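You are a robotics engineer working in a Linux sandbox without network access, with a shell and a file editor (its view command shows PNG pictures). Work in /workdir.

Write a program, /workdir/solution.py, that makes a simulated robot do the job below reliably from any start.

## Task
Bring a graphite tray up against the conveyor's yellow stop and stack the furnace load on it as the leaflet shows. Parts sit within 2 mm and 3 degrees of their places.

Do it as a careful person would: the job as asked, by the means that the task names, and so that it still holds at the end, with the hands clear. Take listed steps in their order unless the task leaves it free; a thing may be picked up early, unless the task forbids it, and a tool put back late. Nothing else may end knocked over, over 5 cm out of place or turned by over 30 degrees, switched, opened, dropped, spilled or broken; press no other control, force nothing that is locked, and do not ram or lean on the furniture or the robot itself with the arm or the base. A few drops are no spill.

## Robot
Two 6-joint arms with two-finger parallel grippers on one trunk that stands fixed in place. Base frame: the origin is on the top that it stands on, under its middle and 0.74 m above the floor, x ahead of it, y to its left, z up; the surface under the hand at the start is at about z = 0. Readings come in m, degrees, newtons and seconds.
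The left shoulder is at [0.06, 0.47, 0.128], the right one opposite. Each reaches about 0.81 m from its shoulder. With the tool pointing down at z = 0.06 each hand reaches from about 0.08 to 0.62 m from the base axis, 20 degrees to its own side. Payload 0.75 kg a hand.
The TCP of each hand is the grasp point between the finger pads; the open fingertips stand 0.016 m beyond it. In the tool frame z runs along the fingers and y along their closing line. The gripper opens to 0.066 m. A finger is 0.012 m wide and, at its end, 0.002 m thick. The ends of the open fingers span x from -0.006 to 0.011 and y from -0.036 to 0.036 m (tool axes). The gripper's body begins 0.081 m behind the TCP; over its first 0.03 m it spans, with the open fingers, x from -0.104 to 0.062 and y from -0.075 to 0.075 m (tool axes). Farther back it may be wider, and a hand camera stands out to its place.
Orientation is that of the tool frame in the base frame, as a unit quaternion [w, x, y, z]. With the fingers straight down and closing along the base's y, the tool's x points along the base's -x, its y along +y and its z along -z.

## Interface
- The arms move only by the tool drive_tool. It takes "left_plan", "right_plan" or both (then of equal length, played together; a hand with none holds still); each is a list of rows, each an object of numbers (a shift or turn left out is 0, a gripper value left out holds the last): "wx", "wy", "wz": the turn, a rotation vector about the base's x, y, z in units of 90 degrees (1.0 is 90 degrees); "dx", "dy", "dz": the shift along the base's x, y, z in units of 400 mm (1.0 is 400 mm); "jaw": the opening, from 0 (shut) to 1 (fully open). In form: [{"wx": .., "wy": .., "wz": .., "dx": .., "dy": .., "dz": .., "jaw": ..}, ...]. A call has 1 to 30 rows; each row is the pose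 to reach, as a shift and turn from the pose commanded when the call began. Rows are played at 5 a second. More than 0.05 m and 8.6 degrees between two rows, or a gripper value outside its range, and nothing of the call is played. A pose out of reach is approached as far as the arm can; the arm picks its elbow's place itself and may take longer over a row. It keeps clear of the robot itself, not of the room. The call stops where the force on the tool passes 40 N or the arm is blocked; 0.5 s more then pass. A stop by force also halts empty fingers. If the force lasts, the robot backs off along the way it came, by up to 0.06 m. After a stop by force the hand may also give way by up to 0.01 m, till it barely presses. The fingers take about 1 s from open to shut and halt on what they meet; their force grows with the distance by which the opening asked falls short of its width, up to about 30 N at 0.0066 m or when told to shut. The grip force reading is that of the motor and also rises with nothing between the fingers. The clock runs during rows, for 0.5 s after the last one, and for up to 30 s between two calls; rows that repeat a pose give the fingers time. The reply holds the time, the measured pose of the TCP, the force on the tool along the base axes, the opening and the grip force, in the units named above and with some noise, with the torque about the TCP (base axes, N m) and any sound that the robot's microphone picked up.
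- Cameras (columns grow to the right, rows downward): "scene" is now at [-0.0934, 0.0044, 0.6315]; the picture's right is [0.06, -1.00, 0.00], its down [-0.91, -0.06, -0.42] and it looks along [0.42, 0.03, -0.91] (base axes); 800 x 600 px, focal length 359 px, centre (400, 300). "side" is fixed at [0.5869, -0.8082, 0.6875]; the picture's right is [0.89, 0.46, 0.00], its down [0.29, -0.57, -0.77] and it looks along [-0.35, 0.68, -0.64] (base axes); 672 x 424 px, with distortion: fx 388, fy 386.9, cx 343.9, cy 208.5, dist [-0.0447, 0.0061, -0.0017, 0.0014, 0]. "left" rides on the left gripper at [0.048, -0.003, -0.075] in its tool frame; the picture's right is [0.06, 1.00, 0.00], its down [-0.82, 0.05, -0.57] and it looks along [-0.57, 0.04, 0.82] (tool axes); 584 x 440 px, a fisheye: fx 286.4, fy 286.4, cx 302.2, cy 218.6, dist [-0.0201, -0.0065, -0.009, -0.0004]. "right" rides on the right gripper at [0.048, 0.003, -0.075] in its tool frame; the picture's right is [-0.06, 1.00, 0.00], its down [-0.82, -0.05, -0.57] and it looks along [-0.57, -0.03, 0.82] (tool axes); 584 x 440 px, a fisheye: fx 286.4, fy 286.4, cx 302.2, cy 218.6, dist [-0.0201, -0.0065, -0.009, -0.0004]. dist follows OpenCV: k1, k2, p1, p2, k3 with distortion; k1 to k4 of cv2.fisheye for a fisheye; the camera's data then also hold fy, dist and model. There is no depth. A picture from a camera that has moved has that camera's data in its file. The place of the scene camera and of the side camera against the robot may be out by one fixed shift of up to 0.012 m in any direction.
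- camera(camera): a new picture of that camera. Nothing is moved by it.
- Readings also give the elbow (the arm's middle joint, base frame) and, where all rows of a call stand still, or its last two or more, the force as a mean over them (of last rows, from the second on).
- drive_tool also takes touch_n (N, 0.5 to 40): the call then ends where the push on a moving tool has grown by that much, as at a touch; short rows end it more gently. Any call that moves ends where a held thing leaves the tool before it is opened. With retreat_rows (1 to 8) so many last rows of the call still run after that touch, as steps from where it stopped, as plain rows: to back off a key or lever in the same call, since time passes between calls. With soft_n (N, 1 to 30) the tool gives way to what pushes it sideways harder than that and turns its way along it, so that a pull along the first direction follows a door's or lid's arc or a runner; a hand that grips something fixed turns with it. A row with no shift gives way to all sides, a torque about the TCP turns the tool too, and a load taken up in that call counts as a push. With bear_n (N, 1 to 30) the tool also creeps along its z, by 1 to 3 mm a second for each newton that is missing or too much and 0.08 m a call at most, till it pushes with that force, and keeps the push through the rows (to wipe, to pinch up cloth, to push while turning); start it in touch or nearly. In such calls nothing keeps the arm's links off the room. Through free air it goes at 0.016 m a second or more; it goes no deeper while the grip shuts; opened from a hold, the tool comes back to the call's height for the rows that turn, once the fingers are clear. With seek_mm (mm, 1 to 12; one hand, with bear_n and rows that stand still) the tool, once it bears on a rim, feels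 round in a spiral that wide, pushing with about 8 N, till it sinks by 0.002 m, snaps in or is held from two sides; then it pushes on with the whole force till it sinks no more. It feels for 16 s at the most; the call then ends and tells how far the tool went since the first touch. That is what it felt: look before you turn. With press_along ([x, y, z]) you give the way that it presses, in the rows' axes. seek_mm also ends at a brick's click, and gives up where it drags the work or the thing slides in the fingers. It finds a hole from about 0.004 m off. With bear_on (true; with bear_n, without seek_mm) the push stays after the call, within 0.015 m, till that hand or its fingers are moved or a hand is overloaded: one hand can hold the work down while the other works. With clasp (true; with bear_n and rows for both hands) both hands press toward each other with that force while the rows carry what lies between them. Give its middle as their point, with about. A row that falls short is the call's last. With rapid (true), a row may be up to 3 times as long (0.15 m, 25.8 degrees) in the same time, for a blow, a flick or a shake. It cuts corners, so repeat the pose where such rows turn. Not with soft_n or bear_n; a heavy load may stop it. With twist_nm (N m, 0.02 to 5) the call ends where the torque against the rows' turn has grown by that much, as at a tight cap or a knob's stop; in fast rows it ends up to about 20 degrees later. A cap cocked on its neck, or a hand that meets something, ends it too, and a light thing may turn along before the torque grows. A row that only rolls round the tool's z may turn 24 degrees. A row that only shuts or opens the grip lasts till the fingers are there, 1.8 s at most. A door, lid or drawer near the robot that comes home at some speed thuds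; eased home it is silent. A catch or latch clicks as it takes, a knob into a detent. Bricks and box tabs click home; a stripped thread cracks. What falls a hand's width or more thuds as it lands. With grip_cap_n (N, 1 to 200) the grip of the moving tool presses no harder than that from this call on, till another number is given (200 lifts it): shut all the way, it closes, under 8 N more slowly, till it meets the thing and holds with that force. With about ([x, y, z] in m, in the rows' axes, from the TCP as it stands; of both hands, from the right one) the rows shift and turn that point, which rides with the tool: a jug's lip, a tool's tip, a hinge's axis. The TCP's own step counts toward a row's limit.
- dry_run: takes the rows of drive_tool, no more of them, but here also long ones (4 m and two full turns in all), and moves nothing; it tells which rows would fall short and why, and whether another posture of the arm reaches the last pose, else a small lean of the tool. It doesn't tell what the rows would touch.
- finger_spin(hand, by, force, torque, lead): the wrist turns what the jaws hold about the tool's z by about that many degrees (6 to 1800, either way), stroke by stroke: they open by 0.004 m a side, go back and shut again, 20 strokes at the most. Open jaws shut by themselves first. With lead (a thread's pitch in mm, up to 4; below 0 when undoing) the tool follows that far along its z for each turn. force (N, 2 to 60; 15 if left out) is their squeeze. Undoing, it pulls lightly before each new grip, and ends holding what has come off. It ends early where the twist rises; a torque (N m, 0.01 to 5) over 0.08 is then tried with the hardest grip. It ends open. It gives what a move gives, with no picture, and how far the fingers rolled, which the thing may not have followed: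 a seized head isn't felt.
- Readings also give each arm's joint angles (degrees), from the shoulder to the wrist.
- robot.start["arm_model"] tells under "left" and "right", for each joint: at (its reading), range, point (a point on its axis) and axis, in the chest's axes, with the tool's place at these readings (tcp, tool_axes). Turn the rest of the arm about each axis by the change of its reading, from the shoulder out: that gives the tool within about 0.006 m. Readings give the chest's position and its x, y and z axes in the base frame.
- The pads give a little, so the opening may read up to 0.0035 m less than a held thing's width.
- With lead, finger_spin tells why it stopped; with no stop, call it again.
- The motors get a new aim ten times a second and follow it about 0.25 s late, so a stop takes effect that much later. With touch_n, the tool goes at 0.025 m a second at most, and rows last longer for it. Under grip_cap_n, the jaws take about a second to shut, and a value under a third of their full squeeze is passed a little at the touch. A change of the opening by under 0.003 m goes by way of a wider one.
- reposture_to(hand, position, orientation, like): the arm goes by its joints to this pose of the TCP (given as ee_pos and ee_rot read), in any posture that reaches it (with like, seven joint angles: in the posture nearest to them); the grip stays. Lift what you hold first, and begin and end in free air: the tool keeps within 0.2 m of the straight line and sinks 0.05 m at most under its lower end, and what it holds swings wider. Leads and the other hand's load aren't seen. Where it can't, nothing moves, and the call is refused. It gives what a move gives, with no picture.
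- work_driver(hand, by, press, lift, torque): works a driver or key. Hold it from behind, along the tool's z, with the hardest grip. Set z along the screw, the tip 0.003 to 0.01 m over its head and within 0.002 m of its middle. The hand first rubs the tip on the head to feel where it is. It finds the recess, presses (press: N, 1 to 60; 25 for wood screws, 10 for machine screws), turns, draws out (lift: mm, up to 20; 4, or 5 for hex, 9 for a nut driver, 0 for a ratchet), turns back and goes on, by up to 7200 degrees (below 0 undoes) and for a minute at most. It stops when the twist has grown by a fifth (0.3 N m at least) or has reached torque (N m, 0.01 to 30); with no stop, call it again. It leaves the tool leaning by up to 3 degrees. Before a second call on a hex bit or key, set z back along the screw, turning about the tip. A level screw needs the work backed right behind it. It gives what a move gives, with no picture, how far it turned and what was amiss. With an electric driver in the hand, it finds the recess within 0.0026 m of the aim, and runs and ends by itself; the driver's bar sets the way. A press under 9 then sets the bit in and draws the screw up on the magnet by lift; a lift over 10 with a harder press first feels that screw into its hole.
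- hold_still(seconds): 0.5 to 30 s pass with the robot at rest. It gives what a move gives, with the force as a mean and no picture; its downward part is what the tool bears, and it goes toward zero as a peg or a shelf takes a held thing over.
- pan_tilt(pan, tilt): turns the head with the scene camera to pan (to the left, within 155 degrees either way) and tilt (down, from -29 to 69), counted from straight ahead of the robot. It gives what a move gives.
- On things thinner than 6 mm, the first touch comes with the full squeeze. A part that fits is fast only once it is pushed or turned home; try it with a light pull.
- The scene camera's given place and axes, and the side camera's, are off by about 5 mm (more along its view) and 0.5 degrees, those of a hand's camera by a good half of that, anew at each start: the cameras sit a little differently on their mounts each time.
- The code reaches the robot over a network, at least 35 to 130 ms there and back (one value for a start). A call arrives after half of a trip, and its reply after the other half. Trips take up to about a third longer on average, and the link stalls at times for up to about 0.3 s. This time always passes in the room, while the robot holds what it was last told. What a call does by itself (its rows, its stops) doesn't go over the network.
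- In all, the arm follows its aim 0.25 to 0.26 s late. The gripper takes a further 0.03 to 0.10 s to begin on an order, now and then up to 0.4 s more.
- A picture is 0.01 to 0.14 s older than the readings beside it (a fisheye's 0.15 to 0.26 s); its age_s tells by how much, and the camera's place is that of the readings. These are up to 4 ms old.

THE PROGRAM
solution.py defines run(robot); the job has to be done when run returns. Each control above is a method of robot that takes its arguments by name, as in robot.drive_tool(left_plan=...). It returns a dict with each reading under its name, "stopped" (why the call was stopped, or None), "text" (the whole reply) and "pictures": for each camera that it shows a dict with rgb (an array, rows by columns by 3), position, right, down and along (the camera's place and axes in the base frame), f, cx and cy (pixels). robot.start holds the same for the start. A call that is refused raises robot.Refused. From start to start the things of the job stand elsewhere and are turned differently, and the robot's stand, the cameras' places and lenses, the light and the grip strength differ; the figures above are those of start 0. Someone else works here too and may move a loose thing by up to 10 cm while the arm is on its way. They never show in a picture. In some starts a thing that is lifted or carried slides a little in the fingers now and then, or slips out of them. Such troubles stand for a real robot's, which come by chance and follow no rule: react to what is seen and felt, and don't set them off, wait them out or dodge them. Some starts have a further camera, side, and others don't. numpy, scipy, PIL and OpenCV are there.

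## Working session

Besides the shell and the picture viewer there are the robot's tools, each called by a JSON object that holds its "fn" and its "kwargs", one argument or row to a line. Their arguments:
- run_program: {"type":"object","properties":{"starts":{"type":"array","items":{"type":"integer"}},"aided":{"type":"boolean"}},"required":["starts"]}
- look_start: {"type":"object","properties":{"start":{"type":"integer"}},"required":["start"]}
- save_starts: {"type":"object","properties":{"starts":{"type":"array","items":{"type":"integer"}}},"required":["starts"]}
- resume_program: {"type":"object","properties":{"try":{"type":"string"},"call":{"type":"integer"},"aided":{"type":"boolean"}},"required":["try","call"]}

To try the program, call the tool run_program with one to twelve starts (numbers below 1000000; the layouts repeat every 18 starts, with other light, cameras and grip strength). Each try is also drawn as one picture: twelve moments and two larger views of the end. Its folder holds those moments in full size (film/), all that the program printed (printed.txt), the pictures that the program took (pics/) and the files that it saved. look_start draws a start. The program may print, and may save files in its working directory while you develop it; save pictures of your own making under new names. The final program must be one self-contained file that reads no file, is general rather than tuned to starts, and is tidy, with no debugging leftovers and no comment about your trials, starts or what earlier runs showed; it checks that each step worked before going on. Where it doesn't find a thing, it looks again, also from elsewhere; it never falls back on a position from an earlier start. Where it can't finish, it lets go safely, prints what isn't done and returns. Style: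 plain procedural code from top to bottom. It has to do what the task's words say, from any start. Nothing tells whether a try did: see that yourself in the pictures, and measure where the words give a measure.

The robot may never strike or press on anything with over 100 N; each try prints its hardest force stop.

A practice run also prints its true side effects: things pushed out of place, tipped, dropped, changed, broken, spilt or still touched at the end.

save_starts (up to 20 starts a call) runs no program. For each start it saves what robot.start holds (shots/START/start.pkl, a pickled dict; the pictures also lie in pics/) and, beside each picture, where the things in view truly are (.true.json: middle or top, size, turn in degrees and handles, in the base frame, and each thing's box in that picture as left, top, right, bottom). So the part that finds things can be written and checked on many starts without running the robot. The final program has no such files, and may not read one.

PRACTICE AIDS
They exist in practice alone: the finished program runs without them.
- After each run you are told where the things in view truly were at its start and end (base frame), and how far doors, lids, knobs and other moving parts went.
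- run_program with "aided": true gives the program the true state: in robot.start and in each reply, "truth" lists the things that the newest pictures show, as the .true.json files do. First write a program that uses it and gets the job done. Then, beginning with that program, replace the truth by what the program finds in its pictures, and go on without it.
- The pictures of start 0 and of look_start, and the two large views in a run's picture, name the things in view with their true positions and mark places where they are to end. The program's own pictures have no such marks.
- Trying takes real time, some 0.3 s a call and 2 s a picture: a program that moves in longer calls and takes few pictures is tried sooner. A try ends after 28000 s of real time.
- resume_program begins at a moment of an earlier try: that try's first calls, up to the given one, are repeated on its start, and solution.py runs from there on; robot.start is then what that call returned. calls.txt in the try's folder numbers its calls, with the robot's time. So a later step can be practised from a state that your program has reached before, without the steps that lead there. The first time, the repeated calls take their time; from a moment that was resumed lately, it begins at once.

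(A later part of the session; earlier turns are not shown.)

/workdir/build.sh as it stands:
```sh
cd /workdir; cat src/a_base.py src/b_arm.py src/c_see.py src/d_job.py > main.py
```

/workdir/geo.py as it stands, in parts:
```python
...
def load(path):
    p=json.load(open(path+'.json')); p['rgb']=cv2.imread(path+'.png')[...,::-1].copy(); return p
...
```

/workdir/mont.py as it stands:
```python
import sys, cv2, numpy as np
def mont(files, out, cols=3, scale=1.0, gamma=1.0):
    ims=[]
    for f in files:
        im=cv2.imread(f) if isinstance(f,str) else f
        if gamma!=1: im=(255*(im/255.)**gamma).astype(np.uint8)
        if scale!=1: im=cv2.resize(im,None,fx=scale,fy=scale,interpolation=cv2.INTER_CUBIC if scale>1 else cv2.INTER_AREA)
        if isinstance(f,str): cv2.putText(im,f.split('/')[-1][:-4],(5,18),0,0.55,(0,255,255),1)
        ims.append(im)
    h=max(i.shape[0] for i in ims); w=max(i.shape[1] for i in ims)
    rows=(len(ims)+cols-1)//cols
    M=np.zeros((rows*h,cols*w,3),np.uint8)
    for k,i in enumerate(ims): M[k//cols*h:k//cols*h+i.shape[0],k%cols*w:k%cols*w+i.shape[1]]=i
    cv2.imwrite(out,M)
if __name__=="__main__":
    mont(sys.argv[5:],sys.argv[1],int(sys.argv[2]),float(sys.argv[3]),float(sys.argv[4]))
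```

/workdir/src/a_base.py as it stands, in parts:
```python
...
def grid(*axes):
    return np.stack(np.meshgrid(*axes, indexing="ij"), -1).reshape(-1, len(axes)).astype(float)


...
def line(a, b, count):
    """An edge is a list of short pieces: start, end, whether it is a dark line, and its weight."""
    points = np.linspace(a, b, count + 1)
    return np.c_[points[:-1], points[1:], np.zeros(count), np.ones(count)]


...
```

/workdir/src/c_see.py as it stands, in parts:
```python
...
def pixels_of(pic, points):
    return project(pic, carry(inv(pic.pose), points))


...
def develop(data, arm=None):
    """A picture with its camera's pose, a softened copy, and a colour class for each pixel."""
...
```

View /workdir/tmp/m.png

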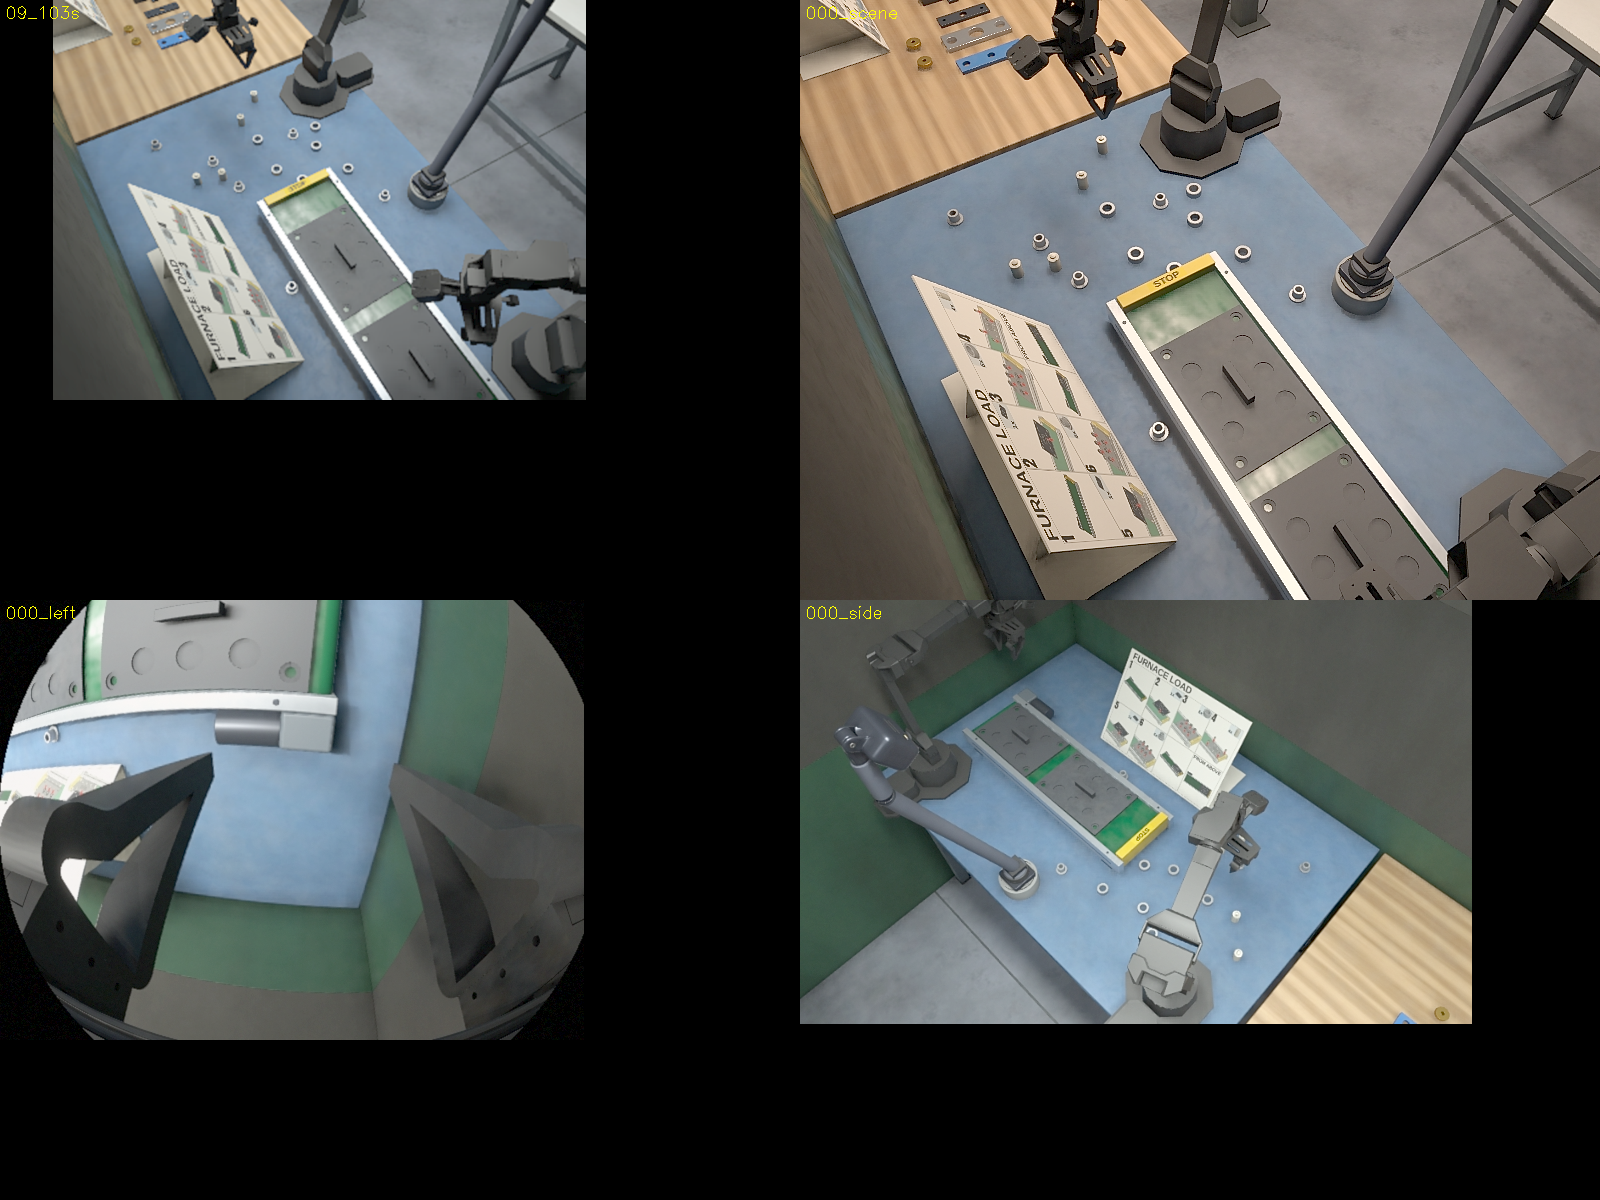

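```bash
cd /workdir; python - <<'E'
import pickle,numpy as np
np.set_printoptions(suppress=True,precision=3,linewidth=200)
for s in range(36):
    st=pickle.load(open(f'shots/{s}/start.pkl','rb'))
    p=st['pictures']
    print(s,np.array(p['scene']['position']),st.get('head pan, tilt'),round(p['scene']['f']),np.array(p['side']['position']) if 'side' in p else None,np.array(st['left_ee_pos']),np.array(st['right_ee_pos']), np.array(st['left_elbow']))
E
python mont.py tmp/m.png 4 0.5 0.6 $(for s in 0 1 2 3 4 5 6 7 8 9 10 11 12 13 14 15 16 17; do ls shots/$s/pics/*scene.png; done)
```

```text
0 [-0.093  0.004  0.631] [3.7, 65.3] 359 [ 0.587 -0.808  0.688] [0.287 0.023 0.237] [ 0.282 -0.358  0.272] [0.16  0.274 0.339]
1 [-0.049  0.513  0.998] None 698 [-0.141 -0.605  1.283] [0.396 0.469 0.234] [ 0.408 -0.394  0.239] [0.101 0.471 0.43 ]
2 [ 0.584 -0.804  0.687] None 593 [-0.608 -0.836  0.857] [0.288 0.02  0.237] [ 0.32  -0.269  0.296] [0.161 0.265 0.334]
3 [ 0.336 -0.711  0.834] None 596 [-0.165 -1.274  1.241] [0.396 0.469 0.233] [ 0.429 -0.353  0.238] [0.102 0.469 0.432]
4 [ 0.523 -0.814  1.218] None 799 [-0.019  0.055  1.22 ] [0.327 0.133 0.278] [ 0.329 -0.126  0.237] [0.151 0.355 0.4  ]
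5 [0.612 0.455 1.049] None 712 [-0.244 -0.667  1.335] [0.397 0.471 0.258] [ 0.289 -0.396  0.264] [0.102 0.47  0.43 ]
6 [ 0.595 -0.976  0.949] None 824 [-0.155 -0.139  1.485] [0.287 0.026 0.237] [ 0.32  -0.307  0.325] [0.157 0.275 0.343]
7 [-0.234 -0.464  0.926] None 609 [ 0.271 -1.47   1.103] [0.397 0.469 0.267] [ 0.388 -0.439  0.272] [0.102 0.471 0.434]
8 [-0.372 -0.458  0.746] None 774 [ 0.489 -0.732  0.745] [0.283 0.054 0.276] [ 0.391 -0.286  0.238] [0.153 0.294 0.359]
9 [-0.392 -0.724  1.083] None 824 [ 0.595 -0.608  0.85 ] [0.397 0.471 0.272] [ 0.323 -0.265  0.277] [0.102 0.469 0.429]
10 [-0.654 -1.116  1.267] None 824 [ 0.323 -0.76   0.82 ] [0.288 0.017 0.236] [ 0.338 -0.246  0.239] [0.165 0.263 0.327]
11 [ 0.554 -0.743  0.798] None 541 [-0.004  0.245  1.162] [0.288 0.006 0.237] [ 0.288 -0.303  0.322] [0.174 0.241 0.296]
12 [-0.168  0.461  1.005] None 641 [ 0.551 -0.743  0.82 ] [0.396 0.47  0.203] [ 0.299 -0.407  0.35 ] [0.1   0.469 0.432]
13 [ 0.492 -1.295  1.364] None 824 [-0.102 -0.947  0.349] [0.301 0.469 0.316] [ 0.355 -0.399  0.32 ] [0.016 0.47  0.43 ]
14 [ 0.54  -1.385  1.196] None 824 [-0.546 -1.179  1.196] [0.397 0.469 0.269] [ 0.384 -0.334  0.275] [0.103 0.47  0.431]
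15 [ 0.623 -0.772  0.731] None 584 [-0.749 -1.02   1.134] [0.286 0.032 0.265] [ 0.302 -0.288  0.289] [0.166 0.266 0.331]
16 [ 0.454 -1.073  1.025] None 799 [-0.536 -1.219  1.268] [0.397 0.47  0.297] [ 0.303 -0.442  0.303] [0.106 0.47  0.432]
17 [ 0.523 -0.618  0.916] None 576 [-0.386 -0.645  0.708] [0.397 0.47  0.26 ] [ 0.311 -0.279  0.265] [0.102 0.471 0.431]
18 [-0.266  0.389  1.04 ] None 694 [-0.147 -0.457  1.039] [0.396 0.469 0.233] [ 0.35  -0.37   0.239] [0.099 0.471 0.43 ]
19 [ 0.547 -0.654  0.832] None 624 [ 0.033 -0.012  1.147] [0.396 0.469 0.203] [ 0.279 -0.343  0.359] [0.1   0.468 0.43 ]
20 [-0.159  0.518  0.996] None 764 [-0.5   -1.306  1.111] [0.347 0.06  0.237] [ 0.354 -0.338  0.272] [0.185 0.294 0.339]
21 [ 0.03  -0.913  1.102] None 824 [ 0.467 -1.228  1.369] [0.288 0.009 0.236] [ 0.335 -0.378  0.308] [0.169 0.25  0.311]
22 [ 0.57  -0.657  0.836] None 573 [-0.299  0.181  1.499] [0.337 0.104 0.237] [ 0.327 -0.134  0.238] [0.161 0.339 0.386]
23 [ 0.313 -1.075  1.113] None 807 [-0.162 -0.491  1.039] [0.396 0.47  0.204] [ 0.322 -0.428  0.34 ] [0.099 0.47  0.432]
24 [-0.434 -0.779  1.017] None 824 [ 0.332 -0.727  0.778] [0.349 0.051 0.237] [ 0.334 -0.312  0.272] [0.193 0.281 0.325]
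25 [ 0.41  -0.798  1.256] None 746 [-0.102 -0.489  0.982] [0.395 0.469 0.203] [ 0.291 -0.302  0.344] [0.097 0.469 0.43 ]
26 [-0.295 -0.467  0.816] None 695 [ 0.621 -0.919  1.038] [0.35  0.045 0.236] [ 0.335 -0.312  0.305] [0.196 0.266 0.31 ]
27 [-0.363 -0.53   0.716] None 633 [ 0.548 -0.738  0.715] [0.288 0.012 0.237] [ 0.315 -0.275  0.31 ] [0.168 0.259 0.317]
28 [-0.575 -0.967  1.464] None 824 [ 0.4   -1.313  1.325] [0.286 0.04  0.262] [ 0.365 -0.322  0.261] [0.158 0.287 0.35 ]
29 [-0.12   0.487  1.03 ] None 678 [-0.361 -1.119  1.399] [0.395 0.469 0.233] [ 0.433 -0.414  0.239] [0.1   0.471 0.431]
30 [ 0.544 -0.706  0.865] None 658 [-0.042  0.018  1.17 ] [0.396 0.47  0.203] [ 0.268 -0.322  0.364] [0.102 0.47  0.432]
31 [-0.206  0.487  1.006] None 769 [ 0.46  -0.646  0.944] [0.287 0.017 0.236] [ 0.287 -0.305  0.349] [0.164 0.262 0.328]
32 [ 0.355 -1.114  0.919] None 824 [-0.331 -0.67   1.207] [0.396 0.47  0.234] [ 0.313 -0.276  0.239] [0.095 0.469 0.429]
33 [-0.215 -0.797  1.141] None 824 [ 0.572 -1.21   1.421] [0.349 0.047 0.237] [ 0.393 -0.346  0.261] [0.194 0.27  0.315]
34 [ 0.501 -1.215  1.46 ] None 824 [-0.439 -1.081  1.46 ] [0.396 0.469 0.204] [ 0.343 -0.389  0.329] [0.1   0.469 0.429]
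35 [ 0.43  -1.131  0.891] None 824 [-0.653 -1.246  1.095] [0.395 0.471 0.203] [ 0.274 -0.317  0.346] [0.099 0.47  0.43 ]
```

View /workdir/tmp/m.png

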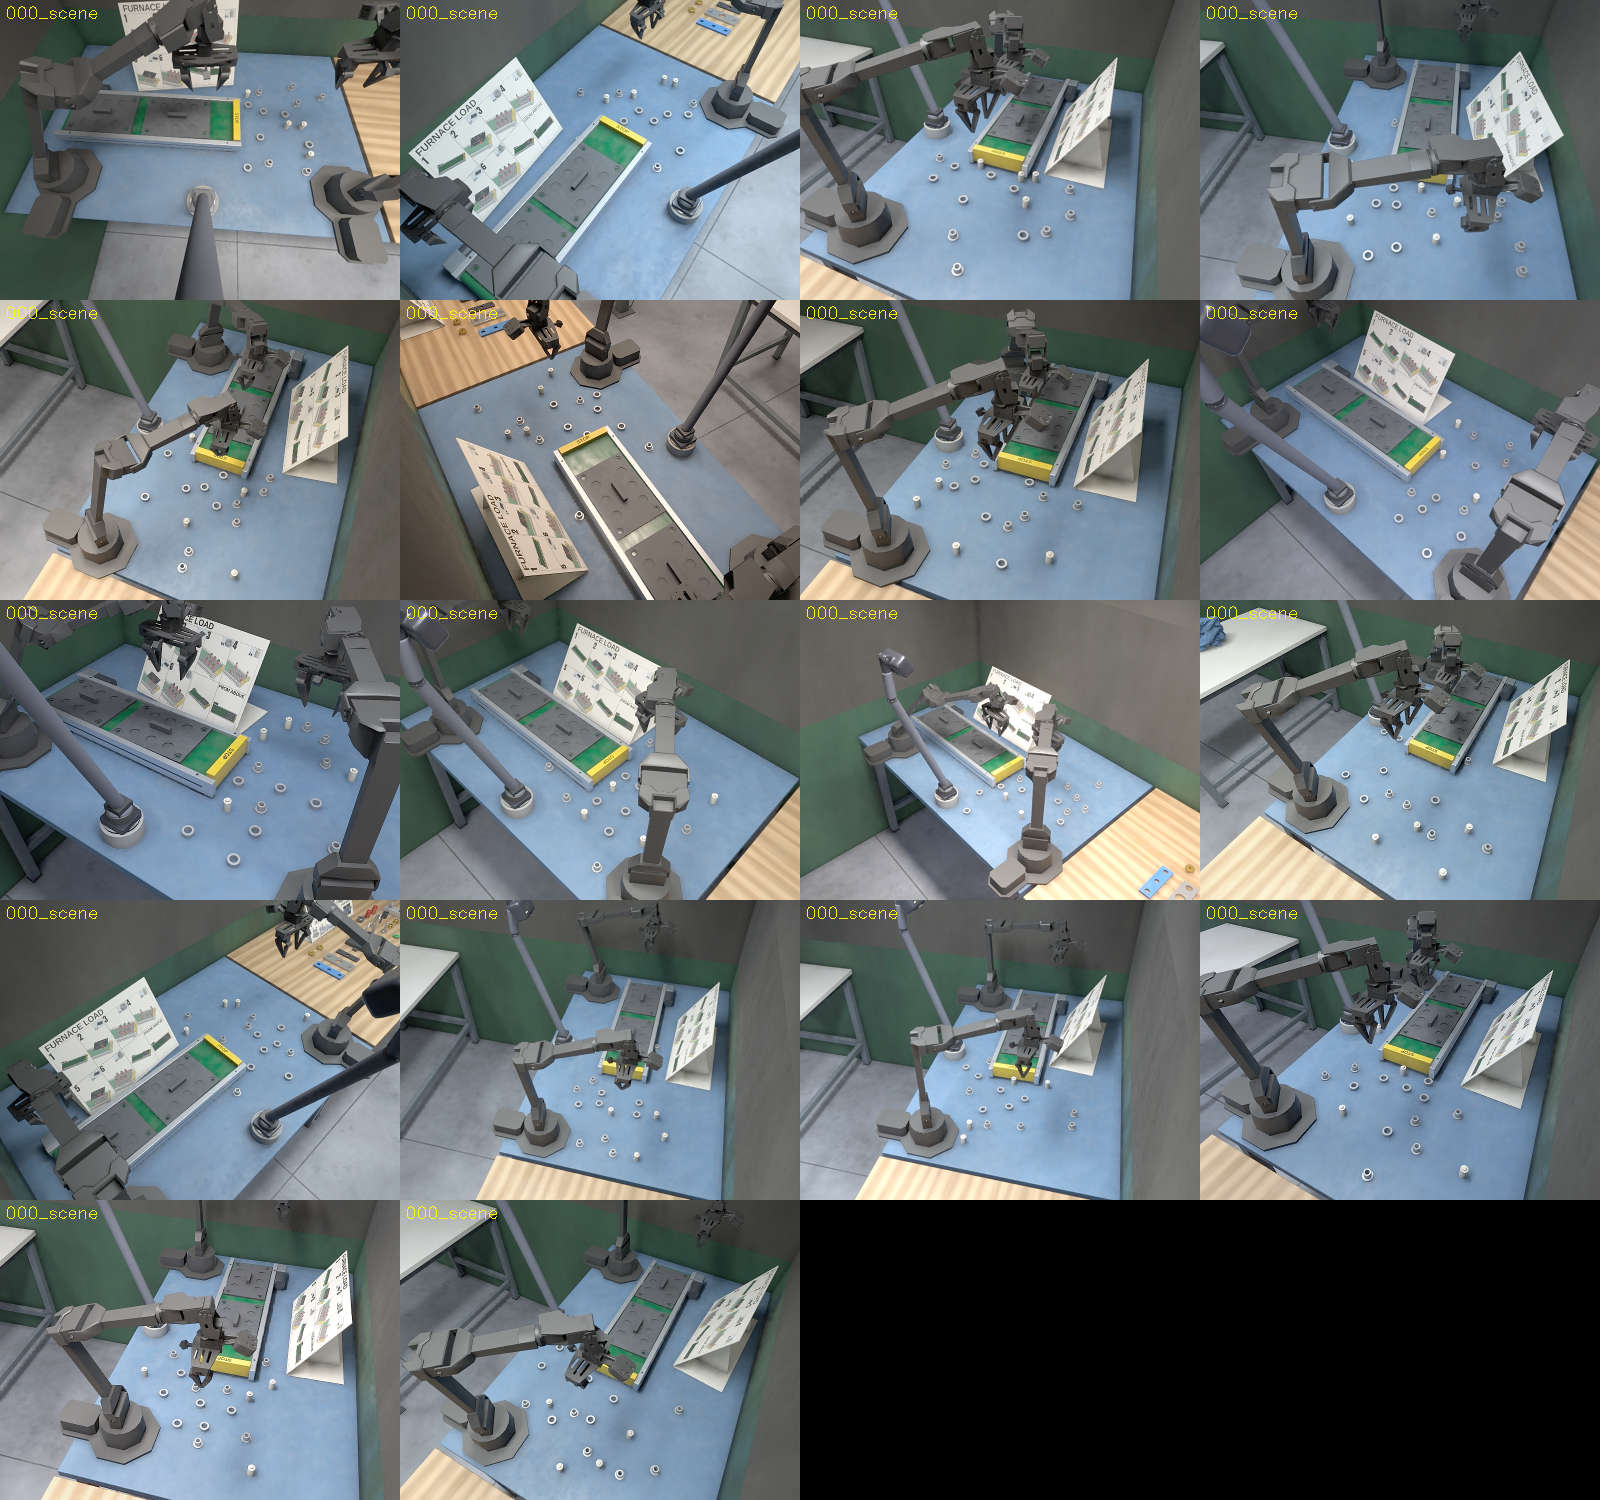

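```bash
cd /workdir; sh build.sh; cat > tmp/plan.py <<'E'
import sys; sys.path.insert(0,'/workdir')
import pickle,numpy as np,cv2,main as M
tiles=[]
for s in range(18):
    st=pickle.load(open(f'shots/{s}/start.pkl','rb'))
    best=None
    d=st['pictures']['scene']
    pic=M.develop(d)
    xs=np.arange(0.85,-0.2,-0.004); ys=np.arange(0.8,-0.75,-0.004)
    g=M.grid(xs,ys,[0]); px=M.pixels_of(pic,g).reshape(len(xs),len(ys),2).astype(np.float32)
    im=cv2.remap(pic.rgb,px[...,0],px[...,1],cv2.INTER_LINEAR)
    im=(255*(im/255)**0.7).astype(np.uint8)
    for y in (0.6,-0.6): cv2.line(im,(int((0.8-y)/0.004),0),(int((0.8-y)/0.004),1000),(255,0,0),1)
    for x in (0.7,): cv2.line(im,(0,int((0.85-x)/0.004)),(1000,int((0.85-x)/0.004)),(255,0,0),1)
    cv2.putText(im,str(s),(5,20),0,0.7,(255,255,0),2)
    tiles.append(im)
tiles+= [tiles[0]*0]*2
cv2.imwrite('tmp/m.png',np.vstack([np.hstack(tiles[i:i+4]) for i in range(0,20,4)])[...,::-1])
E
python tmp/plan.py
```

```text
(no output)
```

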